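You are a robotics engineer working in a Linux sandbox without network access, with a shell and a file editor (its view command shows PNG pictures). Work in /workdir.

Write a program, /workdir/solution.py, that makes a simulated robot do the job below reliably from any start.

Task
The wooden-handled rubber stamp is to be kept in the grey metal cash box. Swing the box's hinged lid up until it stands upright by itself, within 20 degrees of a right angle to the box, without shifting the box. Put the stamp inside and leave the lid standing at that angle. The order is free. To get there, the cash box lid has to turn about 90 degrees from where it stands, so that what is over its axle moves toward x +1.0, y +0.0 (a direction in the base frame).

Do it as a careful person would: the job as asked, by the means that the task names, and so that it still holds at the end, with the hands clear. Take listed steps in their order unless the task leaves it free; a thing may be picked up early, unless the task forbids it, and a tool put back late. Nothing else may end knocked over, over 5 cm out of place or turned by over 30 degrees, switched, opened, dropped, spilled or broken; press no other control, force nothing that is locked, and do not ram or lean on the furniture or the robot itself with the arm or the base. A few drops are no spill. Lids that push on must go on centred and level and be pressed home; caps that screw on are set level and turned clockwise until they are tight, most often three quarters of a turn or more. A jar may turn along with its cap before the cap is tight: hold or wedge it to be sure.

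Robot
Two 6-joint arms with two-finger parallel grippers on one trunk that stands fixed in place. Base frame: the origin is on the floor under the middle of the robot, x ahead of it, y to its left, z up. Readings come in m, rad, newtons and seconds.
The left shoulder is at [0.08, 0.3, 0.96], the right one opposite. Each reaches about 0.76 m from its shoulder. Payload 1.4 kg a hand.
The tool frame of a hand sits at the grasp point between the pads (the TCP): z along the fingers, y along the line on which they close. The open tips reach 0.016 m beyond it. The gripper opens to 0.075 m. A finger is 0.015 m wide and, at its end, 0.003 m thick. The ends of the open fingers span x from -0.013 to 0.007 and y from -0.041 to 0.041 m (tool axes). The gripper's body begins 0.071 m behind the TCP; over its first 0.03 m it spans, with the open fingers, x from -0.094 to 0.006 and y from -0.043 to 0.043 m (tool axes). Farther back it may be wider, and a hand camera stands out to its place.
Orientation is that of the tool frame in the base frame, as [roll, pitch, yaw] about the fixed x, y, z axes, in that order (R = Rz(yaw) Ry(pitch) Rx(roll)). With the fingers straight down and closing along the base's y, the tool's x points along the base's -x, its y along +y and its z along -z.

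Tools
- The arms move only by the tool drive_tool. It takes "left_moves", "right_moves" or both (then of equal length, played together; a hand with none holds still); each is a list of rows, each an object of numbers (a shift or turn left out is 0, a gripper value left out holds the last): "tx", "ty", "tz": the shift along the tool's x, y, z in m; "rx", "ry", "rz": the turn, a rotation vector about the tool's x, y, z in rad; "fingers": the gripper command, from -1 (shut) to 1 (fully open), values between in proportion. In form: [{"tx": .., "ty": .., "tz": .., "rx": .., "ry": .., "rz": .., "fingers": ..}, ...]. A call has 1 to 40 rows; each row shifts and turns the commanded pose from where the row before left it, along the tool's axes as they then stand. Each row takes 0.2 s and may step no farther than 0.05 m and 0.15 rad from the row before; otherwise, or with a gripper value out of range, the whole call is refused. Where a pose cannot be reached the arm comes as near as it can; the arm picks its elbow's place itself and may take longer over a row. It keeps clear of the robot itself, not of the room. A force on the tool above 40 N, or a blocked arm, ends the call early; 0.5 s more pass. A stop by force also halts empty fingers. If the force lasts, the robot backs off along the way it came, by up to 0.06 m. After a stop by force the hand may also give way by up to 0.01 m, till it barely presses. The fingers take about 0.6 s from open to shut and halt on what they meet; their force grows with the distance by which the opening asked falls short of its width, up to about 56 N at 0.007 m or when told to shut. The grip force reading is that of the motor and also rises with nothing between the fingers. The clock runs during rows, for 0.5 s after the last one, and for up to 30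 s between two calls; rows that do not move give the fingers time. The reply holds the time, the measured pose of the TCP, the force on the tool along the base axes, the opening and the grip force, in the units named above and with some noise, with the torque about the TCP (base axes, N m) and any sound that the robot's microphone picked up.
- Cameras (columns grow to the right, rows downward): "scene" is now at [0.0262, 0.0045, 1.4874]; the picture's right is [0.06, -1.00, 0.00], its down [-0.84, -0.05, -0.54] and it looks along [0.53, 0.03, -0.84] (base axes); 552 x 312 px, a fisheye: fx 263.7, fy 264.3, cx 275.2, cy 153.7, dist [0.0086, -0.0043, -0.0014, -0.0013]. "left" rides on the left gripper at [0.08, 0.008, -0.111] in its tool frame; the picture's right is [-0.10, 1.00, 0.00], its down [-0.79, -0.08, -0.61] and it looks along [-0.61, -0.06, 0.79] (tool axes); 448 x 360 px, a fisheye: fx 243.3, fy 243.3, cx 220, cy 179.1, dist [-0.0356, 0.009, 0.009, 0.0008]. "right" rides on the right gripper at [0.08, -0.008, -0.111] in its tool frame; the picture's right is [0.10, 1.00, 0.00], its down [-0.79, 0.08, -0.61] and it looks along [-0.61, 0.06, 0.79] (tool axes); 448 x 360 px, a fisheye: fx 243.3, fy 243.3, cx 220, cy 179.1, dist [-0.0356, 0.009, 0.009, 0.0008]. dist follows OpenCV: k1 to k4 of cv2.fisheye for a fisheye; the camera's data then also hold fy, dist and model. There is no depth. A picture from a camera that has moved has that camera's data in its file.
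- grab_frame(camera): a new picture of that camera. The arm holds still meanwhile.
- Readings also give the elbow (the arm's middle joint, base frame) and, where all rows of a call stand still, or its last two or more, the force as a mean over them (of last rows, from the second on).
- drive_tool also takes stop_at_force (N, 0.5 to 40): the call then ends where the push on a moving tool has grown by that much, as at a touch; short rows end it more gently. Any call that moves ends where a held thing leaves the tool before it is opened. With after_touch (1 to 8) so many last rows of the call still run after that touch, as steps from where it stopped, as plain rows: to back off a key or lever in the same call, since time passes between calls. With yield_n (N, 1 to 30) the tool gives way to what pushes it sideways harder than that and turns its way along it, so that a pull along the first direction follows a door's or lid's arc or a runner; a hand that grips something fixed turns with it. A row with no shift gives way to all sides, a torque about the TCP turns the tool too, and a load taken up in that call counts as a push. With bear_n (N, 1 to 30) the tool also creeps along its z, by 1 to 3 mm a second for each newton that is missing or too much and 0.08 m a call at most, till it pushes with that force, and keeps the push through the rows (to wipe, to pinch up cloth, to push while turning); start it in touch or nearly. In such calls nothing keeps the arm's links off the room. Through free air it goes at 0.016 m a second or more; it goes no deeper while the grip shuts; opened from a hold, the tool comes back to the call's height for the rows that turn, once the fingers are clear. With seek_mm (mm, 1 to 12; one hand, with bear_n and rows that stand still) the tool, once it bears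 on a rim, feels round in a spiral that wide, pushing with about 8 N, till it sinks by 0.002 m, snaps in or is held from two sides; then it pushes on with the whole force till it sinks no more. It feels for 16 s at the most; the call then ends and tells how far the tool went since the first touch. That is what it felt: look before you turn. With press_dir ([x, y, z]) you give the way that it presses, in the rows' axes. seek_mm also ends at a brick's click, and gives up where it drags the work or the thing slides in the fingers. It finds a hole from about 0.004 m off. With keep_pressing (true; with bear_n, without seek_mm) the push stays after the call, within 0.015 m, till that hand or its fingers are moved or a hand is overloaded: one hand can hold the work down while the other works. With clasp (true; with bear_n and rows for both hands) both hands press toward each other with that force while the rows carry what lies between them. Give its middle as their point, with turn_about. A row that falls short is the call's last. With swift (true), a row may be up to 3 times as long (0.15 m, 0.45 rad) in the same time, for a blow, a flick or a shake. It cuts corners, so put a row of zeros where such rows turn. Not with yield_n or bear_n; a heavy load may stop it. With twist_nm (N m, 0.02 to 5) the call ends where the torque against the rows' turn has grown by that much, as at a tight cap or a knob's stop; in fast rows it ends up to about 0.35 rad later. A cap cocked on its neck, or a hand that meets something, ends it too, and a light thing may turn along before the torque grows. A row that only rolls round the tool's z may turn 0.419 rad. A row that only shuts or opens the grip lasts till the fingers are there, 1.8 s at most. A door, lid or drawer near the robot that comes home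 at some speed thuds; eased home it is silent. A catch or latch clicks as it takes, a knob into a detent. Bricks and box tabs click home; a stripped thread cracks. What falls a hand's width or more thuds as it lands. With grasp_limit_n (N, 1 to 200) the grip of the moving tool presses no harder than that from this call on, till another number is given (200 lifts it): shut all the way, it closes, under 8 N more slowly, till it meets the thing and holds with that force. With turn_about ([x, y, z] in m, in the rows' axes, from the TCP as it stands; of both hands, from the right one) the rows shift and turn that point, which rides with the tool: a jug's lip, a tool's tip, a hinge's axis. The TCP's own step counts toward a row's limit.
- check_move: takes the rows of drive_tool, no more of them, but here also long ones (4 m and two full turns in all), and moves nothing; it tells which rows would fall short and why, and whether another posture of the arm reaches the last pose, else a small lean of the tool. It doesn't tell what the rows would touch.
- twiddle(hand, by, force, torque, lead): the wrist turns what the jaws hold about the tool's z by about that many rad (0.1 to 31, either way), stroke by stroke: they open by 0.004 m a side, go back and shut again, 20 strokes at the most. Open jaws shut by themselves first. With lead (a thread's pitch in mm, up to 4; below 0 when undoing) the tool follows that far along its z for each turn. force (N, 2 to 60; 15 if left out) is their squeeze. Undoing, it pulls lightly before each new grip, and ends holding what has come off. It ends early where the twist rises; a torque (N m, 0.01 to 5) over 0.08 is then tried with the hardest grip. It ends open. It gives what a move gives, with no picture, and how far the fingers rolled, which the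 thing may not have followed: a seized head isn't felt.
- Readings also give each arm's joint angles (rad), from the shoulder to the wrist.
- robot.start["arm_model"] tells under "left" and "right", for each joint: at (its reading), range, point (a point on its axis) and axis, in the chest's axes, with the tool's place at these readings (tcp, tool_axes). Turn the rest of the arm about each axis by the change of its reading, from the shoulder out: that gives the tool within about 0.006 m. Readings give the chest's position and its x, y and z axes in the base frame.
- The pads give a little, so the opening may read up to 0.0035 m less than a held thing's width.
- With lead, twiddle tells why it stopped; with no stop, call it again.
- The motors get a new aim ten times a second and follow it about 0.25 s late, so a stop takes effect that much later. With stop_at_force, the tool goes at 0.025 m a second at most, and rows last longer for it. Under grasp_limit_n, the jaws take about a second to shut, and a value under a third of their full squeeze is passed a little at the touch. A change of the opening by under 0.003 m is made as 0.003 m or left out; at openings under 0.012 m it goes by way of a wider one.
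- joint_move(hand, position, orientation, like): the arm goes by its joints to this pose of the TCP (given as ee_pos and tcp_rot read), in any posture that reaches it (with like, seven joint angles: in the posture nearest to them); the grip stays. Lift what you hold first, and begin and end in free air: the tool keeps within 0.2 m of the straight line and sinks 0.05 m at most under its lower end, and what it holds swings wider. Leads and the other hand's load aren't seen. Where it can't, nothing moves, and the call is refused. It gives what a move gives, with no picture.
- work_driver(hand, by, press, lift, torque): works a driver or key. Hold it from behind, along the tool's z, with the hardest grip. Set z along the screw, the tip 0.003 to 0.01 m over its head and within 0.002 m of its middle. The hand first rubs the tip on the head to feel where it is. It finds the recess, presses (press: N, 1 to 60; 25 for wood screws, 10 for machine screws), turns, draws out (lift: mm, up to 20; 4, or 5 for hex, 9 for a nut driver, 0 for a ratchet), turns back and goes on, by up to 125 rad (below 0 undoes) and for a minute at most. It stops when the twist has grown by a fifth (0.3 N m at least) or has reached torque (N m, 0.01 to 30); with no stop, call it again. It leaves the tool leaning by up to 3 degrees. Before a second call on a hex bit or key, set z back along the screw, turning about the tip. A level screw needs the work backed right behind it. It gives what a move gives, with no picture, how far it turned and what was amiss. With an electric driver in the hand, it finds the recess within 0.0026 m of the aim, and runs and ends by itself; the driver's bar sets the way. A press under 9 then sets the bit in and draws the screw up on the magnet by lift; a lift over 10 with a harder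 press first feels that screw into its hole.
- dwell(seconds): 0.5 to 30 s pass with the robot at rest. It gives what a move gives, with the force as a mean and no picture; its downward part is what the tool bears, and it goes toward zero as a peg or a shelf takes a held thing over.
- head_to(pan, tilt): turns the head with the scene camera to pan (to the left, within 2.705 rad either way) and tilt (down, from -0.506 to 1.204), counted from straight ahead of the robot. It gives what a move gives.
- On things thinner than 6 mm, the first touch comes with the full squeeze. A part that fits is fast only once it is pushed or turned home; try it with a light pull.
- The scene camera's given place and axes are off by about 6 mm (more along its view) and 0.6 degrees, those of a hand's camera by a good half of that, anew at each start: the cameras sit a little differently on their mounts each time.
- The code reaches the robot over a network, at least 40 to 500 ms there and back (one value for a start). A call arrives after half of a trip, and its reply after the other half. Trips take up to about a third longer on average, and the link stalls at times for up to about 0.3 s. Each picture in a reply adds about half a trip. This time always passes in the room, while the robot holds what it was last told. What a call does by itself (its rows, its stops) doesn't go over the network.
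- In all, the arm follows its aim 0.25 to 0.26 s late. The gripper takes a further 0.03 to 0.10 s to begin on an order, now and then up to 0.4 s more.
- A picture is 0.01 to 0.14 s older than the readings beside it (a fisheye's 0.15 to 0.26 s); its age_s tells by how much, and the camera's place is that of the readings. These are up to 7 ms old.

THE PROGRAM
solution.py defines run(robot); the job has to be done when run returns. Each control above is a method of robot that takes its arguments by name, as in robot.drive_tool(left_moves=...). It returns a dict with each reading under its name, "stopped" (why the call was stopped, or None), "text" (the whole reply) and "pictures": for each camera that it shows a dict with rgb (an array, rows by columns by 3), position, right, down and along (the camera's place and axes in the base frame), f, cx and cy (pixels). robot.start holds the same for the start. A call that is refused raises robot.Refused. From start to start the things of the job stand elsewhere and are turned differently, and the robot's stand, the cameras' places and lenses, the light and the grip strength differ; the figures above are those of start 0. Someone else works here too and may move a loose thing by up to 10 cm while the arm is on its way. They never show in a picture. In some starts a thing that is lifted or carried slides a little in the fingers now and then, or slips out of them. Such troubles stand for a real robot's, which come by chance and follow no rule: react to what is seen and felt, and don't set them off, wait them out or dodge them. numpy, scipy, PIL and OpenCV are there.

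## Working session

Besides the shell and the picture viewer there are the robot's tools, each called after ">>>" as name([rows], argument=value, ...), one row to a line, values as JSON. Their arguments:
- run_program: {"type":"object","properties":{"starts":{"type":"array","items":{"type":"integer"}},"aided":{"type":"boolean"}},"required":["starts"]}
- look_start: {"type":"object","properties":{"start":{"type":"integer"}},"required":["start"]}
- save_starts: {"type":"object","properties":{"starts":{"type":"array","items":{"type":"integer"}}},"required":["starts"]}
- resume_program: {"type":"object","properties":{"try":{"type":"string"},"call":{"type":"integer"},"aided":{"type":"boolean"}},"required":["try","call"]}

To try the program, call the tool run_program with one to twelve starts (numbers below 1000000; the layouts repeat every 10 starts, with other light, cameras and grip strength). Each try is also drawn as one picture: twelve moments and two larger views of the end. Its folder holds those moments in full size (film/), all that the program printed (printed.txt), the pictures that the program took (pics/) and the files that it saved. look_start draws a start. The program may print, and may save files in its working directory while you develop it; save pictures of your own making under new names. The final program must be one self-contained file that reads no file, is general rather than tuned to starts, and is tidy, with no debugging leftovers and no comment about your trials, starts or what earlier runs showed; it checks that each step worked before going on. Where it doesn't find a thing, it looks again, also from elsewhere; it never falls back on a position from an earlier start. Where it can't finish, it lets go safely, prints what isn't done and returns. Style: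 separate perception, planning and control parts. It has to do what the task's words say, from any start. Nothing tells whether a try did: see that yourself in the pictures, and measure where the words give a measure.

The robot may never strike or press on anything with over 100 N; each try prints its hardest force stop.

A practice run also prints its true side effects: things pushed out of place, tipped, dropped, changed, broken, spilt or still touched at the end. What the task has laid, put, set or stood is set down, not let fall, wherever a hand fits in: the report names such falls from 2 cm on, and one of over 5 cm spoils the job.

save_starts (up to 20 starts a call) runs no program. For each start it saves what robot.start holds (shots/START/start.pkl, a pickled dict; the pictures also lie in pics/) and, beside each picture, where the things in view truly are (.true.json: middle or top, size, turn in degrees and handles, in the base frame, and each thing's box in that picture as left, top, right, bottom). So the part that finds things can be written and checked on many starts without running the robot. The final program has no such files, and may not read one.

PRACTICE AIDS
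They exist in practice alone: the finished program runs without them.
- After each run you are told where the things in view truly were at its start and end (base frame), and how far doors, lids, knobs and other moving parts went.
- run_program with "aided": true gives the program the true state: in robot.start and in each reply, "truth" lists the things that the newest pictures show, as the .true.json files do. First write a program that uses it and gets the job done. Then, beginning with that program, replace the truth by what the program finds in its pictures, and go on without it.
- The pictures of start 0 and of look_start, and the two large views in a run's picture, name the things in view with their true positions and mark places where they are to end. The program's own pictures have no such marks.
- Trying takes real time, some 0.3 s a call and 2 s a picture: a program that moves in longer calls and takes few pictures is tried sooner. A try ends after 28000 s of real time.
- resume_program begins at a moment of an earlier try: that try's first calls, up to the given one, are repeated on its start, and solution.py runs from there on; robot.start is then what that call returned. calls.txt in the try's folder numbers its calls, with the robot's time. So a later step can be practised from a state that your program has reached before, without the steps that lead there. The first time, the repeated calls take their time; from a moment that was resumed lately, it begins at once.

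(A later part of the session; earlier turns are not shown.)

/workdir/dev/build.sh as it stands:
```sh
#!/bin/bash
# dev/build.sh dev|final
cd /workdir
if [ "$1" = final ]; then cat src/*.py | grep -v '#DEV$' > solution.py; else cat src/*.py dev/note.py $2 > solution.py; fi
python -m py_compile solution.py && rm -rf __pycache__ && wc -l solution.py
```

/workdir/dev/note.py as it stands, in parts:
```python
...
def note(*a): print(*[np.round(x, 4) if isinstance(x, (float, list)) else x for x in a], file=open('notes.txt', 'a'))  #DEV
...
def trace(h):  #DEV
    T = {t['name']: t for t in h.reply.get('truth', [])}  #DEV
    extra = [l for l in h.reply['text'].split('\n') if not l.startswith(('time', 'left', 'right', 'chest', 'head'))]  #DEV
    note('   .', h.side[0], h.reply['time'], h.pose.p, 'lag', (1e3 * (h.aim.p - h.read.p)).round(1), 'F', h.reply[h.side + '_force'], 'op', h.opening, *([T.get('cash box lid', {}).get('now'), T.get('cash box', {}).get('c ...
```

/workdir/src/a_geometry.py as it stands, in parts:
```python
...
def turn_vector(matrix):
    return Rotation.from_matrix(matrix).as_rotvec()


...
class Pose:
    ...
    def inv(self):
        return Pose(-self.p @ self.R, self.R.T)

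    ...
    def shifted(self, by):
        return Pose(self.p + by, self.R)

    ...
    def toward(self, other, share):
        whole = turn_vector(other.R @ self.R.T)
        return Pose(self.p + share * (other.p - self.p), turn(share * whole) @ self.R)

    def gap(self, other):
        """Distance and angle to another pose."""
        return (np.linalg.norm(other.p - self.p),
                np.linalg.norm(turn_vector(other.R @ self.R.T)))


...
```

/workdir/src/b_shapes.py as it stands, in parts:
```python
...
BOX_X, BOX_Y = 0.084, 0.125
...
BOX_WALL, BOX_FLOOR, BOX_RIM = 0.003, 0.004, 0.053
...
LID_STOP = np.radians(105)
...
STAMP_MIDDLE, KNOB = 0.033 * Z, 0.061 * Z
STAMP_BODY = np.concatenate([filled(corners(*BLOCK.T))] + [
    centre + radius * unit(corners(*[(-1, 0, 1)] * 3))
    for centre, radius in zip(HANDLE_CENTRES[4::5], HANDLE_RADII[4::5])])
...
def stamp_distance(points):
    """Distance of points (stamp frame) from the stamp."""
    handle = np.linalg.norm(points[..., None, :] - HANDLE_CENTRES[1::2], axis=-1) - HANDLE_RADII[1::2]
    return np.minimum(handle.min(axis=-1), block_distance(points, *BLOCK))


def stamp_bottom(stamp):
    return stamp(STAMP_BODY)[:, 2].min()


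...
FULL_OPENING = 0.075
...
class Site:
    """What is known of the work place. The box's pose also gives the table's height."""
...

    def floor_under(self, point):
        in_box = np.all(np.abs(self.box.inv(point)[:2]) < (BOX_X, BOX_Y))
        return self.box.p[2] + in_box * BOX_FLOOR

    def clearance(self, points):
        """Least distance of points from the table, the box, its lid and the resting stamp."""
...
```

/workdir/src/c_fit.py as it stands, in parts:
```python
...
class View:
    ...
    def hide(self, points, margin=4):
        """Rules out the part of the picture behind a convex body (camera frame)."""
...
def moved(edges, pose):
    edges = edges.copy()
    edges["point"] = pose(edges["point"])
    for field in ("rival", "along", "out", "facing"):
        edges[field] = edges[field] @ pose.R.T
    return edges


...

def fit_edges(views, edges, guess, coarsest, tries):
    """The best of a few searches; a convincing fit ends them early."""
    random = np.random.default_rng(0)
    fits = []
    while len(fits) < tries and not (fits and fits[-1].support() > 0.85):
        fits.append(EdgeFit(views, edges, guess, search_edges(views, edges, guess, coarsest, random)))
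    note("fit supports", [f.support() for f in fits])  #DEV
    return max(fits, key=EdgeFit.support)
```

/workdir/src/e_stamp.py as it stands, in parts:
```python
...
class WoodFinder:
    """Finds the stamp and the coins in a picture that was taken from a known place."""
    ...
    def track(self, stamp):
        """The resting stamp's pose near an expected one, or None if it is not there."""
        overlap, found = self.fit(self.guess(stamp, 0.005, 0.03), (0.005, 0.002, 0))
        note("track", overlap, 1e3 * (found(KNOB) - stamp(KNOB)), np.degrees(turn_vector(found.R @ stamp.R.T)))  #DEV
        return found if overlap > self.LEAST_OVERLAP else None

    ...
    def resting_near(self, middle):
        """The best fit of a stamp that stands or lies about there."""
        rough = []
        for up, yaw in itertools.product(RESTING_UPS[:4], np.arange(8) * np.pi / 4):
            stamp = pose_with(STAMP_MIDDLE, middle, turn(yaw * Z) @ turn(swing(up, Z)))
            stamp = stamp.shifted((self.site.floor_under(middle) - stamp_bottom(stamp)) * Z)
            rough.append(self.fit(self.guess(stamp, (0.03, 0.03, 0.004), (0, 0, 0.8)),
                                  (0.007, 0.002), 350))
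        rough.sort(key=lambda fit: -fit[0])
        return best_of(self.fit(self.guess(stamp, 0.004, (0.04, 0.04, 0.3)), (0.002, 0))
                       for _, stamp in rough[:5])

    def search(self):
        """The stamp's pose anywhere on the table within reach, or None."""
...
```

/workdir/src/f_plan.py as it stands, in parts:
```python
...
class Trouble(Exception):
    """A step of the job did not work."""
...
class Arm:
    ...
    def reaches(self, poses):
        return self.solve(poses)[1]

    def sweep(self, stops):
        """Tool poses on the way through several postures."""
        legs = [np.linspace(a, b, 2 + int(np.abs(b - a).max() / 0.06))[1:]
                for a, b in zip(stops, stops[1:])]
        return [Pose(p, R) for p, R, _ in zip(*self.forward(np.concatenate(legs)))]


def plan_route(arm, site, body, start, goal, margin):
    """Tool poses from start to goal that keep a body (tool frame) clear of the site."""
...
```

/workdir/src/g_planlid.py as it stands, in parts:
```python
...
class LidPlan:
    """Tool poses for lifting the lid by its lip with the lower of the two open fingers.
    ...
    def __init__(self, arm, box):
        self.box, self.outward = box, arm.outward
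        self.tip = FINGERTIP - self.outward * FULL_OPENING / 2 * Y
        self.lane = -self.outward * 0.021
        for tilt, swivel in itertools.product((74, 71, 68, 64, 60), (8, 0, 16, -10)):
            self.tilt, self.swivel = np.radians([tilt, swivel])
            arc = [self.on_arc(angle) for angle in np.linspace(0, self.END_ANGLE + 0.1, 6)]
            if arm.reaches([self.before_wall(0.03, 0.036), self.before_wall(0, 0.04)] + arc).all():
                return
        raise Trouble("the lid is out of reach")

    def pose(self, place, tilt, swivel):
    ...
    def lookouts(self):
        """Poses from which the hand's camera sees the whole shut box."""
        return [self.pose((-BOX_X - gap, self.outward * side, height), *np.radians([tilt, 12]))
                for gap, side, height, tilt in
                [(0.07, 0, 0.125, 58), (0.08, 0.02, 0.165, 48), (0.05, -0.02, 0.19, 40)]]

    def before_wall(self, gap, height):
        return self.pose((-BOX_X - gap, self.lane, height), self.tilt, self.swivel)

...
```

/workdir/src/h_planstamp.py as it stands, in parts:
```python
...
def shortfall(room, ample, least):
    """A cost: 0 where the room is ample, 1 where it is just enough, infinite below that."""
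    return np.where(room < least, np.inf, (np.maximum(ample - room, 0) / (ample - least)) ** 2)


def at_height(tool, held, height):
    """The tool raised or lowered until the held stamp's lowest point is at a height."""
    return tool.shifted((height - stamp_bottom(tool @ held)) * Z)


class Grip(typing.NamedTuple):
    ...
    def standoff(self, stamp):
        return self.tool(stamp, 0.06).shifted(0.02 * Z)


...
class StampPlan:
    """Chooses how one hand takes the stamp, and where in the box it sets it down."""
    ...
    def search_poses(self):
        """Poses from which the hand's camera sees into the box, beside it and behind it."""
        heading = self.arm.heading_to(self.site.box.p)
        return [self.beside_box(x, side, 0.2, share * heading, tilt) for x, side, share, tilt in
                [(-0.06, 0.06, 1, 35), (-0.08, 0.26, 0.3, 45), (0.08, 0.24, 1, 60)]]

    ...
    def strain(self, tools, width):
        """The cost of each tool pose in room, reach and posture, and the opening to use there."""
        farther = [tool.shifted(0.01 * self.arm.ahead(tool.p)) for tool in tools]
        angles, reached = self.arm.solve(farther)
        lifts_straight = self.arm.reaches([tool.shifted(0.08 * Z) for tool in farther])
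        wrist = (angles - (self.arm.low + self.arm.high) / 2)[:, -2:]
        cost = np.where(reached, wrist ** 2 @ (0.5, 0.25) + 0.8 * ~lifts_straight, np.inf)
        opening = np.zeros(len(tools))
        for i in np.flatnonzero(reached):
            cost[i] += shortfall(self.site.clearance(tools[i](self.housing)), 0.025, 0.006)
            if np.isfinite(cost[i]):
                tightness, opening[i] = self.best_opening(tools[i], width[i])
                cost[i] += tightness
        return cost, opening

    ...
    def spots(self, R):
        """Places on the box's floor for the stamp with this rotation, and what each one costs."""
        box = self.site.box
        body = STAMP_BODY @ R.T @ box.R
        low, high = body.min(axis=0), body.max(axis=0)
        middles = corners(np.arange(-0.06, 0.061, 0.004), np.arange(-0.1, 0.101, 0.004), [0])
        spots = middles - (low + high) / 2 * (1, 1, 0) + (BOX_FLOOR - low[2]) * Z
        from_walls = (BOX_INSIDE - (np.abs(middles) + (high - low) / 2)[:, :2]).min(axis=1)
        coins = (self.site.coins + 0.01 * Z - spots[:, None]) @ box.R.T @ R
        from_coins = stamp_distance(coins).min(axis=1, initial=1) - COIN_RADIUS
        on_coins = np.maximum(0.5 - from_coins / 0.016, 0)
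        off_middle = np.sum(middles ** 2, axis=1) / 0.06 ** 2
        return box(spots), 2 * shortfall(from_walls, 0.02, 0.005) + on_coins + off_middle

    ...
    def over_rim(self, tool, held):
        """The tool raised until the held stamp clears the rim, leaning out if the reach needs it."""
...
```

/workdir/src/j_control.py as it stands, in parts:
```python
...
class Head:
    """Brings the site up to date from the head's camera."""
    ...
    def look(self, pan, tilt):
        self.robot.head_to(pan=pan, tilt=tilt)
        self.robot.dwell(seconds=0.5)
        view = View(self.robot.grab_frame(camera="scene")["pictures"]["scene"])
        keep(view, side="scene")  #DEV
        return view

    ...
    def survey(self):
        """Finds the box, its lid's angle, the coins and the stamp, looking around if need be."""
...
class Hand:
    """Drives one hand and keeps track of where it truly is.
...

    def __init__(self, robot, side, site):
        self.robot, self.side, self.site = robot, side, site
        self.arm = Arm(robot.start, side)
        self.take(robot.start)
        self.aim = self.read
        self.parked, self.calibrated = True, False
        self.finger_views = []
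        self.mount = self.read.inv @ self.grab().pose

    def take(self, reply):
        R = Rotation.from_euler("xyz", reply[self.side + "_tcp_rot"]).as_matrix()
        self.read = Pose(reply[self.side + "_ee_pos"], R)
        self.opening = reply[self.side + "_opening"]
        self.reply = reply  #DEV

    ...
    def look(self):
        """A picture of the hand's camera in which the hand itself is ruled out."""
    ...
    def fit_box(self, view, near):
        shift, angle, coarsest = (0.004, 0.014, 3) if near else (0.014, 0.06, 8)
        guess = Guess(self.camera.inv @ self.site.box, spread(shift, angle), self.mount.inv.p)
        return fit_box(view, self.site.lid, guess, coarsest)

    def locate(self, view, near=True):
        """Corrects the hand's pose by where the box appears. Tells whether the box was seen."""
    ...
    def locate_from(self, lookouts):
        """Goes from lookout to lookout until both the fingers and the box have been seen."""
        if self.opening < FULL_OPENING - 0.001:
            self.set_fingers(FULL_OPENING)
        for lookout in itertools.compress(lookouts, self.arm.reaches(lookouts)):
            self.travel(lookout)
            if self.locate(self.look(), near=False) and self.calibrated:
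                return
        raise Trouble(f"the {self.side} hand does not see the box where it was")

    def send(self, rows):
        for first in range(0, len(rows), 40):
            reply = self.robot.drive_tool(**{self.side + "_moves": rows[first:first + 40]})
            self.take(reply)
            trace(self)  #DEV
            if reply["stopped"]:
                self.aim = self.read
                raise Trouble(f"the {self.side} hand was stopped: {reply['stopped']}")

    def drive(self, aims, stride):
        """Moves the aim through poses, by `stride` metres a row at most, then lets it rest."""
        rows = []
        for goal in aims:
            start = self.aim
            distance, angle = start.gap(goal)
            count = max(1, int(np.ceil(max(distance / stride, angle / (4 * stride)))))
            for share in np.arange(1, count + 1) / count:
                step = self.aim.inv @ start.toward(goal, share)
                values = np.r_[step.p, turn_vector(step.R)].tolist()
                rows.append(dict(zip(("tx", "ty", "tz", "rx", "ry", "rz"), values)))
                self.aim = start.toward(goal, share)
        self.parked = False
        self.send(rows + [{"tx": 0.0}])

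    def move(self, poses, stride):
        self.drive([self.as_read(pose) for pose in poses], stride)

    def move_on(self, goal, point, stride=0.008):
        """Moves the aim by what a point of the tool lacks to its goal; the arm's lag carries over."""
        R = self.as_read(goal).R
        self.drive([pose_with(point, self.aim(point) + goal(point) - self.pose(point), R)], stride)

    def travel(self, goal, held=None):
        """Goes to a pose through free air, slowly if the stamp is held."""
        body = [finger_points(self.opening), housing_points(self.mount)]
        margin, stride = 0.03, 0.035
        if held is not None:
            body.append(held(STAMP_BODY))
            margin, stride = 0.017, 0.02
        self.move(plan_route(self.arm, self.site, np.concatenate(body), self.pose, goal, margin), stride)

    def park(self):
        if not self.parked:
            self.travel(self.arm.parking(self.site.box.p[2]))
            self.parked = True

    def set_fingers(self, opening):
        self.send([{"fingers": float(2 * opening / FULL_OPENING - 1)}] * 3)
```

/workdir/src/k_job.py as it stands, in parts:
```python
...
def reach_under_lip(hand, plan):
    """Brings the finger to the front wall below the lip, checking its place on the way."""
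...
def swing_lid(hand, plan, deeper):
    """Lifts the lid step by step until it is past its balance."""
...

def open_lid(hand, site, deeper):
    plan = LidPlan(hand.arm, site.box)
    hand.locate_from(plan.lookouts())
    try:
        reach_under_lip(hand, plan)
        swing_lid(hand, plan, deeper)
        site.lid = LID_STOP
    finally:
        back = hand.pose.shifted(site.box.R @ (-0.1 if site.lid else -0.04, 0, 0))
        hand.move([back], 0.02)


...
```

```bash
cd /workdir && cat > dev/sub.py <<'EOF'
def sub(f,a,b):
    f='/workdir/'+f
    s=open(f).read(); assert s.count(a)==1,(f,a,s.count(a)); open(f,'w').write(s.replace(a,b))
EOF
python - <<'EOF'
exec(open('/workdir/dev/sub.py').read())
f='src/h_planstamp.py'
sub(f,'np.sum(middles ** 2, axis=1) / 0.06 ** 2','(np.maximum(np.linalg.norm(middles, axis=1) - 0.04, 0) / 0.035) ** 2')
sub(f,'cost[i] += shortfall(self.site.clearance(tools[i](self.housing)), 0.025, 0.006)','cost[i] += 2 * shortfall(self.site.clearance(tools[i](self.housing)), 0.03, 0.006)')
EOF
python dev/tplan.py
```

```text
0 c 1.77 (1.74) hold [ 0.  0. 61.] tilt 55 head -1 dep 0.0 op 0.067/0.067 spot [  8. -16.] yaw -31 turn 3 top 0.076 room 30 coin 0 look [1 1 1 1 1 1] 6.0s
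1 c 2.31 (2.28) hold [ 0.  0. 61.] tilt 55 head 4 dep 0.0 op 0.067/0.067 spot [-24.  -4.] yaw -10 turn 15 top 0.077 room 35 coin -3 look [1 1 1 0 1 1] 7.2s
2 c 1.88 (1.88) hold [ 0.  0. 61.] tilt 40 head 1 dep 0.0 op 0.067/0.067 spot [ -4. -44.] yaw -139 turn 37 top 0.077 room 36 coin -3 look [1 1 1 1 1 1] 7.0s
3 c 2.01 (1.97) hold [ 0.  0. 61.] tilt 55 head -5 dep 0.0 op 0.067/0.067 spot [ -4. -44.] yaw 65 turn 46 top 0.076 room 27 coin -3 look [1 1 1 0 1 1] 4.4s
4 c 2.07 (2.05) hold [ 0.  0. 61.] tilt 50 head 3 dep 0.0 op 0.067/0.067 spot [-36.  16.] yaw 118 turn 13 top 0.075 room 49 coin 2 look [1 1 1 1 1 1] 6.1s
5 c 1.71 (1.67) hold [ 0.  0. 61.] tilt 55 head -3 dep 0.0 op 0.067/0.067 spot [-40.  12.] yaw 103 turn 17 top 0.075 room 38 coin 0 look [1 1 1 0 1 1] 4.9s
6 c 1.69 (1.67) hold [ 0.  0. 61.] tilt 50 head 2 dep 0.0 op 0.067/0.067 spot [ 28. -28.] yaw -17 turn 62 top 0.095 room 29 coin 7 look [1 1 1 1 1 1] 4.6s
7 c 2.05 (2.01) hold [ 0.  0. 61.] tilt 55 head 2 dep 0.0 op 0.067/0.067 spot [  0. -40.] yaw -135 turn 48 top 0.076 room 28 coin -3 look [1 1 1 1 1 1] 5.3s
8 c 1.22 (1.22) hold [ 0.  0. 61.] tilt 40 head -4 dep 0.0 op 0.067/0.067 spot [ 28. -24.] yaw -178 turn 44 top 0.077 room 21 coin 8 look [1 1 1 1 1 1] 7.4s
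9 c 1.67 (1.58) hold [ 0.  0. 61.] tilt 55 head 17 dep 0.0 op 0.067/0.067 spot [ 28. -32.] yaw -46 turn 32 top 0.076 room 26 coin 1 look [1 1 1 1 1 1] 5.8s
```

```bash
cd /workdir && python - <<'EOF'
exec(open('/workdir/dev/sub.py').read())
f='src/j_control.py'
sub(f,'''        shift, angle, coarsest = (0.004, 0.014, 3) if near else (0.014, 0.06, 8)
''','''        shift, angle, coarsest, tries = (0.004, 0.014, 3, 2) if near else (0.014, 0.06, 8, 4)
''')
sub(f,'guess, coarsest)','guess, coarsest, tries)')
sub(f,'''    def send(self, rows):
        for first in range(0, len(rows), 40):
            reply = self.robot.drive_tool(**{self.side + "_moves": rows[first:first + 40]})
            self.take(reply)
            trace(self)  #DEV
            if reply["stopped"]:
                self.aim = self.read
                raise Trouble(f"the {self.side} hand was stopped: {reply['stopped']}")

    def drive(self, aims, stride):
        """Moves the aim through poses, by `stride` metres a row at most, then lets it rest."""
        rows = []
        for goal in aims:
            start = self.aim
            distance, angle = start.gap(goal)
            count = max(1, int(np.ceil(max(distance / stride, angle / (4 * stride)))))
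            for share in np.arange(1, count + 1) / count:
                step = self.aim.inv @ start.toward(goal, share)
                values = np.r_[step.p, turn_vector(step.R)].tolist()
                rows.append(dict(zip(("tx", "ty", "tz", "rx", "ry", "rz"), values)))
                self.aim = start.toward(goal, share)
        self.parked = False
        self.send(rows + [{"tx": 0.0}])
''','''    def send(self, aims, **fingers):
        """Plays one row for each aim."""
        rows = []
        for before, after in zip([self.aim] + aims, aims):
            step = before.inv @ after
            values = np.r_[step.p, turn_vector(step.R)].tolist()
            rows.append(dict(zip(("tx", "ty", "tz", "rx", "ry", "rz"), values), **fingers))
        reply = self.robot.drive_tool(**{self.side + "_moves": rows})
        self.take(reply)
        self.aim = self.read if reply["stopped"] else aims[-1]
        trace(self)  #DEV
        if reply["stopped"]:
            raise Trouble(f"the {self.side} hand was stopped ({reply['stopped']})")

    def drive(self, goals, stride):
        """Moves the aim through poses, by `stride` metres a row at most, then lets it rest."""
        aims = []
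        for start, goal in zip([self.aim] + goals, goals):
            distance, angle = start.gap(goal)
            count = max(1, int(np.ceil(max(distance / stride, angle / (4 * stride)))))
            aims += [start.toward(goal, row / count) for row in range(1, count + 1)]
        aims.append(goals[-1])
        self.parked = False
        for first in range(0, len(aims), self.ROWS_A_CALL):
            self.send(aims[first:first + self.ROWS_A_CALL])
''')
sub(f,'''    def __init__(self, robot, side, site):
        self.robot, self.side''','''    ROWS_A_CALL = 40

    def __init__(self, robot, side, site):
        self.robot, self.side''')
sub(f,'''        self.move(plan_route(self.arm, self.site, np.concatenate(body), self.pose, goal, margin), stride)

    def park(self):
        if not self.parked:
            self.travel(self.arm.parking(self.site.box.p[2]))
            self.parked = True

    def set_fingers(self, opening):
        self.send([{"fingers": float(2 * opening / FULL_OPENING - 1)}] * 3)
''','''        route = plan_route(self.arm, self.site, np.concatenate(body), self.pose, goal, margin)
        self.move(route, stride)

    def back_off(self):
        self.move([self.pose.shifted(0.055 * Z - 0.02 * self.pose.R[:, 2])], 0.012)

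    def park(self):
        if self.parked:
            return
        parking = self.arm.parking(self.site.box.p[2])
        try:
            self.travel(parking)
        except Trouble:
            self.back_off()
            self.travel(parking)
        self.parked = True

    def set_fingers(self, opening):
        self.send([self.aim] * 3, fingers=float(2 * opening / FULL_OPENING - 1))
''')
s=open('/workdir/src/k_job.py').read()
head=s[:s.index('def open_lid(')]
open('/workdir/src/k_job.py','w').write(head+'''def open_lid(hand, plan, deeper):
    """Swings the lid up; `deeper` sets the finger that much nearer to the wall."""
    site = hand.site
    hand.locate_from(plan.lookouts())
    try:
        reach_under_lip(hand, plan)
        swing_lid(hand, plan, deeper)
        site.lid = LID_STOP
    finally:
        hand.move([hand.pose.shifted(site.box.R @ (-0.1 if site.lid else -0.04, 0, 0))], 0.02)


def seek_stamp(hand):
    """The stamp's pose as found with a hand's camera, which can see past the lid, or None."""
    plan = StampPlan(hand.arm, hand.site, hand.mount)
    hand.locate_from(plan.lookouts())
    for pose in hand.arm.within_reach(plan.search_poses()):
        hand.travel(pose)
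        stamp = WoodFinder(hand.look(), hand.camera, hand.site).search()
        if stamp is not None:
            return stamp
    return None


class Transfer:
    """Takes the stamp from where it rests and sets it down in the box, with one hand.

    `held` is the stamp's pose in the tool frame. `origin` and `spot` are each a tool pose with
    an opening: where the stamp was taken, and where it is to be let go.
    """

    def __init__(self, hand):
        self.hand, self.site = hand, hand.site
        self.grip = self.held = self.origin = self.spot = None

    @property
    def plan(self):
        return StampPlan(self.hand.arm, self.site, self.hand.mount)

    @property
    def holding(self):
        return self.held is not None and self.hand.opening > 0.008

    def run(self):
        self.hand.locate_from(self.plan.lookouts())
        opening = self.approach()
        try:
            self.close_in(opening)
            self.grasp(opening)
            self.carry()
            self.set_down(self.spot_in_box)
        finally:
            self.leave()

    def finder(self):
        return WoodFinder(self.hand.look(), self.hand.camera, self.site)

    def accept(self, stamp):
        """Takes over the resting stamp's pose; its floor tells how high the hand truly is."""
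        if stamp is None:
            raise Trouble("the stamp is not where it was")
        rise = np.clip(-self.site.height_of(stamp), -0.01, 0.01)
        self.hand.arm.drift = self.hand.arm.drift + rise * Z
        self.site.stamp = stamp.shifted(rise * Z)
        note("accept", self.site.stamp.p, rise)  #DEV

    def approach(self):
        """Goes to stand off from the stamp, following it if it is moved. Gives the opening."""
        for _ in range(5):
            expected = self.site.stamp
            _, self.grip, opening = self.plan.grip()
            if self.grip is None:
                raise Trouble("the hand cannot get at the stamp")
            note("grip", self.grip.hold, self.grip.tilt, self.grip.pad, opening)  #DEV
            self.hand.travel(self.grip.standoff(expected))
            self.accept(self.finder().search())
            if stamp_distance(expected.inv(self.site.stamp(STAMP_BODY))).max() < 0.014:
                return opening
        raise Trouble("the stamp does not stay in one place")

    def close_in(self, opening):
        """Brings the open fingers round the stamp, looking after every step."""
        hand, grip = self.hand, self.grip
        hand.set_fingers(opening)
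        for back in (0.035, 0.015, 0, 0, 0, 0):
            hand.move_on(grip.tool(self.site.stamp, back), grip.pad)
            self.accept(self.finder().track(self.site.stamp))
            miss = np.abs(hand.pose.inv(self.site.stamp(grip.hold)) - grip.pad)
            note("miss", back, 1e3 * (hand.pose.inv(self.site.stamp(grip.hold)) - grip.pad))  #DEV
            if np.all(miss < (0.004, 0.003, 0.004)):
                return
        if np.any(miss > 0.007):
            raise Trouble("the fingers do not get round the stamp")

    def grasp(self, opening):
        """Shuts the fingers, which centres the stamp between them."""
        self.origin = self.hand.pose, opening
        held = self.hand.pose.inv @ self.site.stamp
        self.held, self.site.stamp = held.shifted(-held(self.grip.hold) * Y), None
        self.hand.set_fingers(0.0)
        self.watch_hold()

    def feel_hold(self):
        if not self.holding:
            raise Trouble("the fingers are empty")

    def watch_hold(self):
        """Sees how the stamp sits in the fingers. Gives the picture, with the stamp ruled out."""
        self.feel_hold()
        finder, tool = self.finder(), self.hand.pose
        slid = finder.slid(tool @ self.held, self.grip.hold, tool.R[:, 1])
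        if slid is not None:
            self.held, self.spot = tool.inv @ slid, None
            note("SLID", 1e3 * self.held(self.grip.hold), (self.hand.pose @ self.held).R[2])  #DEV
        finder.view.hide((self.hand.mount.inv @ self.held)(STAMP_BODY[::2]))
        return finder.view

    def spot_in_box(self):
        if self.spot is None:
            tool = self.hand.pose
            cost, *spot = self.plan.set_down(tool, tool @ self.held, self.grip.width)
            if not np.isfinite(cost):
                raise Trouble("the stamp does not go into the box as it is held")
            self.spot = spot
            note("spot", cost, self.site.box.inv((spot[0] @ self.held).p), spot[1])  #DEV
        return self.spot

    def lift(self):
        self.hand.move([self.plan.over_rim(self.hand.pose, self.held)], 0.012)
        self.watch_hold()

    def carry(self):
        """Lifts the stamp and lines it up over a free spot in the box."""
        hand = self.hand
        self.lift()
        hand.travel(self.plan.over_rim(self.spot_in_box()[0], self.held), self.held)
        for _ in range(5):
            if not hand.locate(self.watch_hold()):
                raise Trouble("the box is not where it was")
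            above = self.plan.over_rim(self.spot_in_box()[0], self.held)
            if np.linalg.norm((above(self.held.p) - hand.pose(self.held.p))[:2]) < 0.012:
                return
            hand.move_on(above, self.held.p)
        raise Trouble("the stamp does not get over its spot")

    def set_down(self, place):
        """Lowers the stamp at the place that a function gives until it rests, and lets go."""
        hand, pressed = self.hand, 0.0
        for _ in range(20):
            tool, opening = place()
            stamp = hand.pose @ self.held
            height = self.site.height_of(stamp)
            note("lower", height, pressed, 1e3 * (stamp.p - tool(self.held.p)))  #DEV
            if pressed > 0.004 + height / 2:
                hand.set_fingers(opening)
                self.site.stamp, self.held = stamp, None
                return
            if hand.read.p[2] - hand.aim.p[2] > 0.035:
                break
            step = np.clip(height - 0.004, 0.005, 0.025)
            goal = stamp_bottom(stamp) - step
            hand.move_on(at_height(tool, self.held, goal), self.held.p)
            if height < 0.02:
                self.feel_hold()
                pressed = max(0.0, pressed + stamp_bottom(hand.pose @ self.held) - goal)
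            elif height > 0.045:
                hand.locate(self.watch_hold())
        raise Trouble("the stamp does not get down to the floor")

    def leave(self):
        """Takes the hand away; a stamp that is still held is first put back where it was."""
        hand = self.hand
        try:
            if self.holding:
                self.lift()
                hand.travel(self.plan.over_rim(self.origin[0], self.held), self.held)
                self.set_down(lambda: self.origin)
        finally:
            if self.holding:
                here = hand.pose, self.origin[1]
                self.set_down(lambda: here)
            if self.held is not None:
                hand.set_fingers(self.origin[1])
            hand.back_off()


class Job:
    """Looks at the site, does the next thing that is lacking, and looks again."""

    ROUNDS = 9

    def __init__(self, robot):
        self.robot, self.site = robot, Site()
        self.head = Head(robot, self.site)
        self.hands = [Hand(robot, side, self.site) for side in ("left", "right")]
        self.lid_tries = 0

    def nearest_first(self, thing):
        return sorted(self.hands, key=lambda hand: np.linalg.norm(thing.p - hand.arm.base))

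    def take_stock(self):
        for hand in self.hands:
            hand.park()
        self.head.survey()
        for hand in self.hands:
            if self.site.lid_stands and self.site.stamp is None:
                try:
                    self.site.stamp = seek_stamp(hand)
                except Trouble as trouble:
                    print(f"Setback: {trouble}.")
                hand.park()

    def open_lid(self):
        for hand in self.nearest_first(self.site.box):
            plan = LidPlan(hand.arm, self.site.box)
            if plan.feasible:
                self.lid_tries += 1
                return open_lid(hand, plan, 0.0007 * min(self.lid_tries - 1, 3))
        raise Trouble("the lid is out of reach")

    def store_stamp(self):
        if self.site.stamp is None:
            raise Trouble("the stamp is not to be seen")
        for transfer in map(Transfer, self.nearest_first(self.site.stamp)):
            if np.isfinite(transfer.plan.grip()[0]):
                return transfer.run()
        raise Trouble("neither hand can take the stamp into the box")

    def lacking(self):
        """What is not done, each with the step that does it."""
        steps = [(self.site.lid_stands, "the lid does not stand open", self.open_lid),
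                 (self.site.stamp_stored, "the stamp is not in the box", self.store_stamp)]
        return [(what, step) for done, what, step in steps if not done]

    def run(self):
        for rounds_left in reversed(range(self.ROUNDS)):
            try:
                self.take_stock()
                if not self.lacking() or not rounds_left:
                    break
                _, step = self.lacking()[0]
                step()
            except (Trouble, self.robot.Refused) as trouble:
                print(f"Setback: {trouble}.")
                note("TROUBLE", trouble)  #DEV
        if self.lacking():
            print(f"Not done: {' and '.join(what for what, _ in self.lacking())}.")
        else:
            print(f"Done: the stamp is in the box and the lid stands at "
                  f"{np.degrees(self.site.lid):.0f} degrees.")


def run(robot):
    Job(robot).run()
''')
f='src/g_planlid.py'
sub(f,'''            if arm.reaches([self.before_wall(0.03, 0.036), self.before_wall(0, 0.04)] + arc).all():
                return
        raise Trouble("the lid is out of reach")
''','''            start = [self.before_wall(0.03, 0.036), self.before_wall(0, 0.04)]
            self.feasible = arm.reaches(start + arc).all()
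            if self.feasible:
                break
''')
sub('src/f_plan.py','''    def sweep(self''','''    def within_reach(self, poses):
        return itertools.compress(poses, self.reaches(poses))

    def sweep(self''')
sub('src/j_control.py','itertools.compress(lookouts, self.arm.reaches(lookouts))','self.arm.within_reach(lookouts)')
sub('src/b_shapes.py','''    def floor_under(self, point):
        in_box = np.all(np.abs(self.box.inv(point)[:2]) < (BOX_X, BOX_Y))
        return self.box.p[2] + in_box * BOX_FLOOR
''','''    def height_of(self, stamp):
        """How far a stamp is above the table or the box's floor, whichever is under it."""
        in_box = np.all(np.abs(self.box.inv(stamp(STAMP_MIDDLE))[:2]) < (BOX_X, BOX_Y))
        return stamp_bottom(stamp) - self.box.p[2] - in_box * BOX_FLOOR
''')
sub('src/e_stamp.py','stamp.shifted((self.site.floor_under(middle) - stamp_bottom(stamp)) * Z)','stamp.shifted(-self.site.height_of(stamp) * Z)')
EOF
grep -n floor_under src/*.py; dev/build.sh dev
```

```text
1598 solution.py
```

>>> run_program(starts=[20,21,22,23,24,25,26,27,28,29], aided=true)

```text
start 20: the program ran to its end; ended at 153 s after 69 calls; force stops 0; side effects: none; picture: runs/011_start20/film.png
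truly, at the start (base frame, m): cash box lid middle [0.598, 0.1, 0.836], turned to -0.0 degrees (shut 0.0, open 105.0); rubber stamp middle [0.695, -0.129, 0.799], turned -28.0 degrees; cash box middle [0.6, 0.1, 0.786], turned -90.0 degrees; job card middle [0.795, 0.45, 0.76], turned -90.0 degrees
truly, at the end (base frame, m): cash box lid middle [0.731, 0.1, 0.894], turned to 105.0 degrees (shut 0.0, open 105.0); rubber stamp middle [0.584, 0.099, 0.803], turned -21.0 degrees; cash box middle [0.601, 0.1, 0.786], turned -90.0 degrees; coin middle [0.58, 0.15, 0.765], turned -90.0 degrees; coin middle [0.611, 0.116, 0.765], turned -50.0 degrees; coin middle [0.578, 0.071, 0.765], turned -10.0 degrees
truly, parts that move: cash box lid turns from 0 (shut) to 105 (open) degrees: -0 at the start, -0 to 105 on the way, 105 at the end; tweezers leg turns from 0 (shut) to 5 (open) degrees: -0 at the start, -0 to -0 on the way, -0 at the end; holder clamp knob turns from 0 (shut) to 5400 (open) degrees: 0 at the start, 0 to 0 on the way, 0 at the end
Done: the stamp is in the box and the lid stands at 105 degrees.

start 21: the program ran to its end; ended at 158 s after 69 calls; force stops 0; side effects: none; picture: runs/011_start21/film.png
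truly, at the start (base frame, m): cash box lid middle [0.598, 0.15, 0.836], turned to -0.0 degrees (shut 0.0, open 105.0); rubber stamp middle [0.65, -0.163, 0.799], turned -25.0 degrees; cash box middle [0.6, 0.15, 0.786], turned -90.0 degrees
truly, at the end (base frame, m): cash box lid middle [0.73, 0.15, 0.894], turned to 105.0 degrees (shut 0.0, open 105.0); rubber stamp middle [0.575, 0.095, 0.805], turned -11.0 degrees; cash box middle [0.6, 0.15, 0.786], turned -90.0 degrees; coin middle [0.58, 0.2, 0.765], turned -90.0 degrees; coin middle [0.575, 0.12, 0.765], turned -10.0 degrees; coin middle [0.61, 0.165, 0.765], turned -50.0 degrees
truly, parts that move: cash box lid turns from 0 (shut) to 105 (open) degrees: -0 at the start, -0 to 105 on the way, 105 at the end; tweezers leg turns from 0 (shut) to 5 (open) degrees: -0 at the start, -0 to -0 on the way, -0 at the end; holder jaw slides from 0 (shut) to 45 (open) mm: 0 at the start, 0 to 0 on the way, 0 at the end
Done: the stamp is in the box and the lid stands at 105 degrees.

start 22: the program ran to its end; ended at 148 s after 65 calls; force stops 0; side effects: none; picture: runs/011_start22/film.png
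truly, at the start (base frame, m): cash box lid middle [0.498, 0.15, 0.836], turned to -0.0 degrees (shut 0.0, open 105.0); rubber stamp middle [0.549, -0.115, 0.799], turned -176.0 degrees; cash box middle [0.5, 0.15, 0.786], turned -90.0 degrees; phone main board middle [0.74, 0.26, 0.761], turned -78.0 degrees; job card middle [0.695, 0.5, 0.76], turned -90.0 degrees; screen cleaning sponge middle [0.8, 0.39, 0.77]
truly, at the end (base frame, m): cash box lid middle [0.63, 0.15, 0.894], turned to 105.0 degrees (shut 0.0, open 105.0); rubber stamp middle [0.532, 0.127, 0.803], turned 172.0 degrees; cash box middle [0.5, 0.15, 0.786], turned -90.0 degrees; coin middle [0.48, 0.2, 0.765], turned -90.0 degrees; coin middle [0.51, 0.165, 0.765], turned -50.0 degrees; coin middle [0.475, 0.12, 0.765], turned -10.0 degrees; coin middle [0.515, 0.09, 0.765], turned 30.0 degrees
truly, parts that move: cash box lid turns from 0 (shut) to 105 (open) degrees: -0 at the start, -0 to 105 on the way, 105 at the end; tweezers leg turns from 0 (shut) to 5 (open) degrees: -0 at the start, -0 to -0 on the way, -0 at the end
Done: the stamp is in the box and the lid stands at 105 degrees.

start 23: the program ran to its end; ended at 145 s after 70 calls; force stops 0; side effects: none; picture: runs/011_start23/film.png
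truly, at the start (base frame, m): cash box lid middle [0.598, 0.15, 0.836], turned to -0.0 degrees (shut 0.0, open 105.0); rubber stamp middle [0.711, -0.085, 0.799], turned 19.0 degrees; cash box middle [0.6, 0.15, 0.786], turned -90.0 degrees
truly, at the end (base frame, m): cash box lid middle [0.731, 0.15, 0.894], turned to 105.0 degrees (shut 0.0, open 105.0); rubber stamp middle [0.593, 0.098, 0.804], turned 53.0 degrees; cash box middle [0.601, 0.15, 0.786], turned -90.0 degrees; coin middle [0.581, 0.2, 0.765], turned -90.0 degrees; coin middle [0.576, 0.12, 0.765], turned -10.0 degrees; coin middle [0.611, 0.165, 0.765], turned -50.0 degrees
truly, parts that move: cash box lid turns from 0 (shut) to 105 (open) degrees: -0 at the start, -0 to 105 on the way, 105 at the end; tweezers leg turns from 0 (shut) to 5 (open) degrees: -0 at the start, -0 to -0 on the way, -0 at the end; holder clamp knob turns from 0 (shut) to 5400 (open) degrees: 0 at the start, 0 to 0 on the way, 0 at the end
Done: the stamp is in the box and the lid stands at 105 degrees.

start 24: the program ran to its end; ended at 144 s after 68 calls; force stops 0; side effects: none; picture: runs/011_start24/film.png
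truly, at the start (base frame, m): cash box lid middle [0.598, 0.1, 0.836], turned to -0.0 degrees (shut 0.0, open 105.0); rubber stamp middle [0.657, -0.175, 0.799], turned 105.0 degrees; cash box middle [0.6, 0.1, 0.786], turned -90.0 degrees; job card middle [0.795, 0.45, 0.76], turned -90.0 degrees
truly, at the end (base frame, m): cash box lid middle [0.73, 0.1, 0.894], turned to 105.0 degrees (shut 0.0, open 105.0); rubber stamp middle [0.594, 0.092, 0.804], turned 129.0 degrees; cash box middle [0.6, 0.1, 0.786], turned -90.0 degrees; coin middle [0.58, 0.15, 0.765], turned -90.0 degrees; coin middle [0.61, 0.115, 0.765], turned -50.0 degrees; coin middle [0.575, 0.07, 0.765], turned -10.0 degrees
truly, parts that move: cash box lid turns from 0 (shut) to 105 (open) degrees: -0 at the start, -0 to 105 on the way, 105 at the end; tweezers leg turns from 0 (shut) to 5 (open) degrees: -0 at the start, -0 to -0 on the way, -0 at the end
Done: the stamp is in the box and the lid stands at 105 degrees.

start 25: the program ran to its end; ended at 130 s after 68 calls; force stops 0; side effects: none; picture: runs/011_start25/film.png
truly, at the start (base frame, m): cash box lid middle [0.598, 0.15, 0.836], turned to -0.0 degrees (shut 0.0, open 105.0); rubber stamp middle [0.664, -0.042, 0.799], turned 86.0 degrees; cash box middle [0.6, 0.15, 0.786], turned -90.0 degrees
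truly, at the end (base frame, m): cash box lid middle [0.73, 0.15, 0.894], turned to 105.0 degrees (shut 0.0, open 105.0); rubber stamp middle [0.561, 0.164, 0.803], turned 103.0 degrees; cash box middle [0.6, 0.15, 0.786], turned -90.0 degrees; coin middle [0.58, 0.2, 0.765], turned -90.0 degrees; coin middle [0.575, 0.12, 0.765], turned -10.0 degrees; coin middle [0.61, 0.165, 0.765], turned -50.0 degrees; coin middle [0.615, 0.09, 0.765], turned 30.0 degrees
truly, parts that move: cash box lid turns from 0 (shut) to 105 (open) degrees: -0 at the start, -0 to 105 on the way, 105 at the end; tweezers leg turns from 0 (shut) to 5 (open) degrees: -0 at the start, -0 to -0 on the way, -0 at the end
Done: the stamp is in the box and the lid stands at 105 degrees.

start 26: the program ran to its end; ended at 147 s after 68 calls; force stops 0; side effects: none; picture: runs/011_start26/film.png
truly, at the start (base frame, m): cash box lid middle [0.548, 0.05, 0.836], turned to -0.0 degrees (shut 0.0, open 105.0); rubber stamp middle [0.71, -0.196, 0.799], turned -79.0 degrees; cash box middle [0.55, 0.05, 0.786], turned -90.0 degrees; job card middle [0.745, 0.4, 0.76], turned -90.0 degrees; phone main board middle [0.79, 0.16, 0.761], turned -78.0 degrees
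truly, at the end (base frame, m): cash box lid middle [0.68, 0.05, 0.894], turned to 105.0 degrees (shut 0.0, open 105.0); rubber stamp middle [0.58, 0.027, 0.803], turned -4.0 degrees; cash box middle [0.55, 0.05, 0.786], turned -90.0 degrees; coin middle [0.53, 0.1, 0.765], turned -90.0 degrees; coin middle [0.56, 0.065, 0.765], turned -50.0 degrees; coin middle [0.525, 0.02, 0.765], turned -10.0 degrees
truly, parts that move: cash box lid turns from 0 (shut) to 105 (open) degrees: -0 at the start, -0 to 105 on the way, 105 at the end; tweezers leg turns from 0 (shut) to 5 (open) degrees: -0 at the start, -0 to -0 on the way, -0 at the end; holder clamp knob turns from 0 (shut) to 5400 (open) degrees: 0 at the start, 0 to 0 on the way, 0 at the end; holder jaw slides from 0 (shut) to 45 (open) mm: 0 at the start, 0 to 0 on the way, 0 at the end
Done: the stamp is in the box and the lid stands at 105 degrees.

start 27: the program ran to its end; ended at 153 s after 68 calls; force stops 0; side effects: none; picture: runs/011_start27/film.png
truly, at the start (base frame, m): cash box lid middle [0.598, 0.1, 0.836], turned to -0.0 degrees (shut 0.0, open 105.0); rubber stamp middle [0.682, -0.16, 0.799], turned 177.0 degrees; cash box middle [0.6, 0.1, 0.786], turned -90.0 degrees; job card middle [0.795, 0.45, 0.76], turned -90.0 degrees
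truly, at the end (base frame, m): cash box lid middle [0.73, 0.1, 0.894], turned to 105.0 degrees (shut 0.0, open 105.0); rubber stamp middle [0.603, 0.06, 0.804], turned -136.0 degrees; cash box middle [0.6, 0.1, 0.786], turned -90.0 degrees; coin middle [0.58, 0.15, 0.765], turned -90.0 degrees; coin middle [0.576, 0.07, 0.765], turned -10.0 degrees; coin middle [0.61, 0.115, 0.765], turned -50.0 degrees
truly, parts that move: cash box lid turns from 0 (shut) to 105 (open) degrees: -0 at the start, -0 to 105 on the way, 105 at the end; tweezers leg turns from 0 (shut) to 5 (open) degrees: -0 at the start, -0 to -0 on the way, -0 at the end; holder clamp knob turns from 0 (shut) to 5400 (open) degrees: 0 at the start, 0 to 0 on the way, 0 at the end
Done: the stamp is in the box and the lid stands at 105 degrees.

start 28: the program ran to its end; ended at 155 s after 66 calls; force stops 0; side effects: none; picture: runs/011_start28/film.png
truly, at the start (base frame, m): cash box lid middle [0.548, 0.05, 0.836], turned to -0.0 degrees (shut 0.0, open 105.0); rubber stamp middle [0.601, -0.148, 0.799], turned 138.0 degrees; cash box middle [0.55, 0.05, 0.786], turned -90.0 degrees; job card middle [0.745, 0.4, 0.76], turned -90.0 degrees; phone main board middle [0.79, 0.16, 0.761], turned -78.0 degrees
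truly, at the end (base frame, m): cash box lid middle [0.68, 0.05, 0.894], turned to 105.0 degrees (shut 0.0, open 105.0); rubber stamp middle [0.577, 0.022, 0.803], turned 171.0 degrees; cash box middle [0.55, 0.05, 0.786], turned -90.0 degrees; coin middle [0.53, 0.1, 0.765], turned -90.0 degrees; coin middle [0.56, 0.065, 0.765], turned -50.0 degrees; coin middle [0.525, 0.02, 0.765], turned -10.0 degrees
truly, parts that move: cash box lid turns from 0 (shut) to 105 (open) degrees: -0 at the start, -0 to 105 on the way, 105 at the end; tweezers leg turns from 0 (shut) to 5 (open) degrees: -0 at the start, -0 to -0 on the way, -0 at the end
Done: the stamp is in the box and the lid stands at 105 degrees.

start 29: the program ran to its end; ended at 151 s after 68 calls; force stops 0; side effects: none; picture: runs/011_start29/film.png
truly, at the start (base frame, m): cash box lid middle [0.548, 0.1, 0.836], turned to -0.0 degrees (shut 0.0, open 105.0); rubber stamp middle [0.679, -0.085, 0.799], turned -78.0 degrees; cash box middle [0.55, 0.1, 0.786], turned -90.0 degrees; job card middle [0.745, 0.45, 0.76], turned -90.0 degrees; phone main board middle [0.79, 0.21, 0.761], turned -78.0 degrees
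truly, at the end (base frame, m): cash box lid middle [0.68, 0.1, 0.894], turned to 105.0 degrees (shut 0.0, open 105.0); rubber stamp middle [0.579, 0.075, 0.803], turned -39.0 degrees; cash box middle [0.55, 0.1, 0.786], turned -90.0 degrees; coin middle [0.53, 0.15, 0.765], turned -90.0 degrees; coin middle [0.56, 0.115, 0.765], turned -50.0 degrees; coin middle [0.525, 0.07, 0.765], turned -10.0 degrees; coin middle [0.565, 0.04, 0.765], turned 30.0 degrees
truly, parts that move: cash box lid turns from 0 (shut) to 105 (open) degrees: -0 at the start, -0 to 105 on the way, 105 at the end; tweezers leg turns from 0 (shut) to 5 (open) degrees: -0 at the start, -0 to -0 on the way, -0 at the end
Done: the stamp is in the box and the lid stands at 105 degrees.
```

```bash
cd /workdir && cat > dev/digest.py <<'EOF'
import sys,glob,re
import numpy as np
def nums(s): return [float(x) for x in re.findall(r'-?\d+\.?\d*(?:e-?\d+)?',s)]
for d in sorted(glob.glob(f'/workdir/runs/{sys.argv[1]}*')):
    L=open(d+'/notes.txt').read().split('\n')
    sup=[max(nums(L[i-1])) for i,l in enumerate(L) if l.startswith('box parts') and L[i+1].startswith('locate')]
    fails=sum(1 for i,l in enumerate(L) if l.startswith('box parts') and not L[i+1].startswith('locate'))
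    mount=[nums(l)[0] for l in L if l.startswith('mount')]
    tips=[nums(l) for l in L if l.startswith('tip')]
    gap=[t[0] for t in tips if 0<t[3]<4]
    sl=[nums(l)[:2] for l in L if l.startswith('slid?')]
    low=[nums(l) for l in L if l.startswith('lower')]
    ms=[nums(l) for l in L if l.startswith('miss')]
    il=max([i for i,l in enumerate(L) if l.startswith('lower')],default=0)
    print(d.split('start')[1],'sup',min(sup),'fails',fails,'mount',np.round(mount,2),'gap',np.round([min(gap),max(gap)],1),'slid',round(min(a for a,b in sl),2),round(max(b-a for a,b in sl),2),'miss',len(ms),'low',len(low),np.round(np.array(low[-1][:4])*[1e3,1e3,1,1],1),nums(L[il-1])[-3::2] if 'aid' in sys.argv else '','grips',sum(l.startswith('grip') for l in L),*[l for l in L if l.startswith(('TROUBLE','SLID'))])
EOF
python dev/digest.py 011 aid;  grep -A200 '^spot' runs/011_start21/notes.txt | grep -v -e '^fit supp' -e '^box parts' | sed 's/105.0 \[[^]]*\] -90.0//' | cut -c1-170 | head -30
```

```text
20 sup 0.9077 fails 1 mount [0.9  0.92] gap [-1.7  0.8] slid 0.77 0.12 miss 3 low 7 [-4.4  5.6  3.2  2.5] [0.805, 2.0] grips 1 SLID [0.2969 0.7865 5.9712] [0.1029 0.044  0.9937]
21 sup 0.8231 fails 1 mount [0.86 0.9 ] gap [-1.  -0.6] slid 0.87 0.04 miss 4 low 6 [-1.1  6.   2.8  1.6] [0.805, 3.0] grips 1
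22 sup 0.8403 fails 3 mount [0.78 0.89] gap [-0.9  0.1] slid 0.9 0.03 miss 3 low 6 [-3.1  3.8  3.6  2. ] [0.804, 1.0] grips 1
23 sup 0.9257 fails 1 mount [0.83 0.91] gap [-1.5 -0.5] slid 0.87 0.06 miss 4 low 6 [-2.6  4.8  2.5  1.6] [0.805, 2.0] grips 1
24 sup 0.8794 fails 1 mount [0.94 0.88] gap [-1.4  0.7] slid 0.92 0.02 miss 3 low 6 [-3.   3.2  1.5  1.5] [0.805, 3.0] grips 1
25 sup 0.8964 fails 1 mount [0.88 0.86] gap [-2.1 -0.8] slid 0.91 0.03 miss 3 low 6 [-3.9  2.1  2.4  2.2] [0.803, 1.0] grips 1
26 sup 0.8472 fails 3 mount [0.87 0.89] gap [-1.4 -0.7] slid 0.7 0.18 miss 3 low 6 [-2.2  3.6  1.5  1.9] [0.805, 5.0] grips 1 SLID [-0.4937  0.4064  4.2848] [ 0.0077 -0.0706  0.9975]
27 sup 0.9076 fails 1 mount [0.86 0.89] gap [-1.5  0.3] slid 0.85 0.04 miss 3 low 6 [-1.1  6.1  3.2  1.3] [0.805, 2.0] grips 1
28 sup 0.839 fails 1 mount [0.88 0.89] gap [-1.3  1.5] slid 0.86 0.11 miss 3 low 5 [-0.8  3.7 -0.5  0.3] [0.807, 1.0] grips 1 SLID [0.3998 0.2153 0.7527] [-0.0053 -0.0015  1.    ]
29 sup 0.8095 fails 1 mount [0.86 0.94] gap [-1.1 -0.4] slid 0.79 0.02 miss 3 low 5 [3.1 7.3 1.  0.7] [0.81, 2.0] grips 2
spot 2.4782 [-0.028 -0.056  0.004] 0.067
route (0, 0) (0.025, 0) 11
   . r 129.3 [0.5825 0.0997 0.9017] lag [ 0.6 -0.4 -6.5] F [-0.4 -0.9  0.9] op 0.0297  [0.57  0.096 0.877] -11.0 2
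slid? 0.8652 0.9038 [ 2.2586  2.9226 -2.0997] [ 0.1124 -0.8873 -0.8978]
locate [1.5887 9.7281 7.7759] [-0.2711 -3.5701 -1.2785]
lower 0.0714 0.0 [-3.4831  1.2928 71.9751]
   . r 135.6 [0.5813 0.0979 0.8692] lag [ 2.2  0.9 -5. ] F [-1.1 -1.4  0.3] op 0.0297  [0.571 0.093 0.849] -11.0 2
slid? 0.8765 0.9119 [ 2.2201  2.6932 -1.8157] [-0.3265 -0.6832 -1.4866]
locate [2.3172 9.1597 7.4074] [-0.2161 -3.5557 -1.3033]
lower 0.0442 0.0 [-1.7005 -2.1841 44.6018]
   . r 140.4 [0.5844 0.0996 0.8453] lag [ 1.6  0.8 -6.8] F [-0.8 -0.4  1.7] op 0.0297  [0.574 0.095 0.826] -11.0 2
lower 0.0208 0.0 [ 0.8602  0.1032 21.1002]
   . r 142.1 [0.5833 0.0996 0.8273] lag [ 1.8  0.7 -5.9] F [3.2 2.  0.8] op 0.0297  [0.573 0.094 0.808] -11.0 2
lower 0.0029 0.0 [-0.1327  0.1614  3.0994]
   . r 143.3 [0.5834 0.1002 0.8234] lag [ 1.8 -0.  -7.2] F [0.5 0.7 2.5] op 0.0297  [0.574 0.095 0.805] -11.0 2
lower -0.0009 0.0012 [ 0.1281  0.8487 -0.8014]
   . r 144.6 [0.5855 0.1005 0.8234] lag [ -0.4  -1.2 -12.3] F [ 0.  -0.9  1.5] op 0.0297  [0.575 0.096 0.805] -11.0 3
lower -0.0011 0.006 [ 2.7602  1.5747 -0.7992]
   . r 146.3 [0.5852 0.1003 0.8225] lag [ -0.1  -1.  -11.4] F [-0.8 -0.6  0.7] op 0.0668  [0.575 0.095 0.805] -11.0 4
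   . r 148.7 [0.5705 0.0898 0.8815] lag [1.2 2.2 8.2] F [ 6.2  3.5 -0.9] op 0.0668  [0.575 0.095 0.805] -11.0 4
route (0, 0) (0, 0) 22
   . r 154.3 [ 0.3026 -0.3209  0.9801] lag [-2.4  0.7 -0.9] F [2.6 0.2 1.7] op 0.0668  [0.575 0.095 0.805] -11.0 4
box [0.6105 0.1556 0.7592] 0.3777 105.0
search [0.9122] [21.5618]
stamp [0.5889 0.1039 0.7589] [-0.034  -0.0913  0.9952] coins [ 0.0078  0.015   0.012  -0.0609 -0.0221  0.0498 -0.0271 -0.0311]
```

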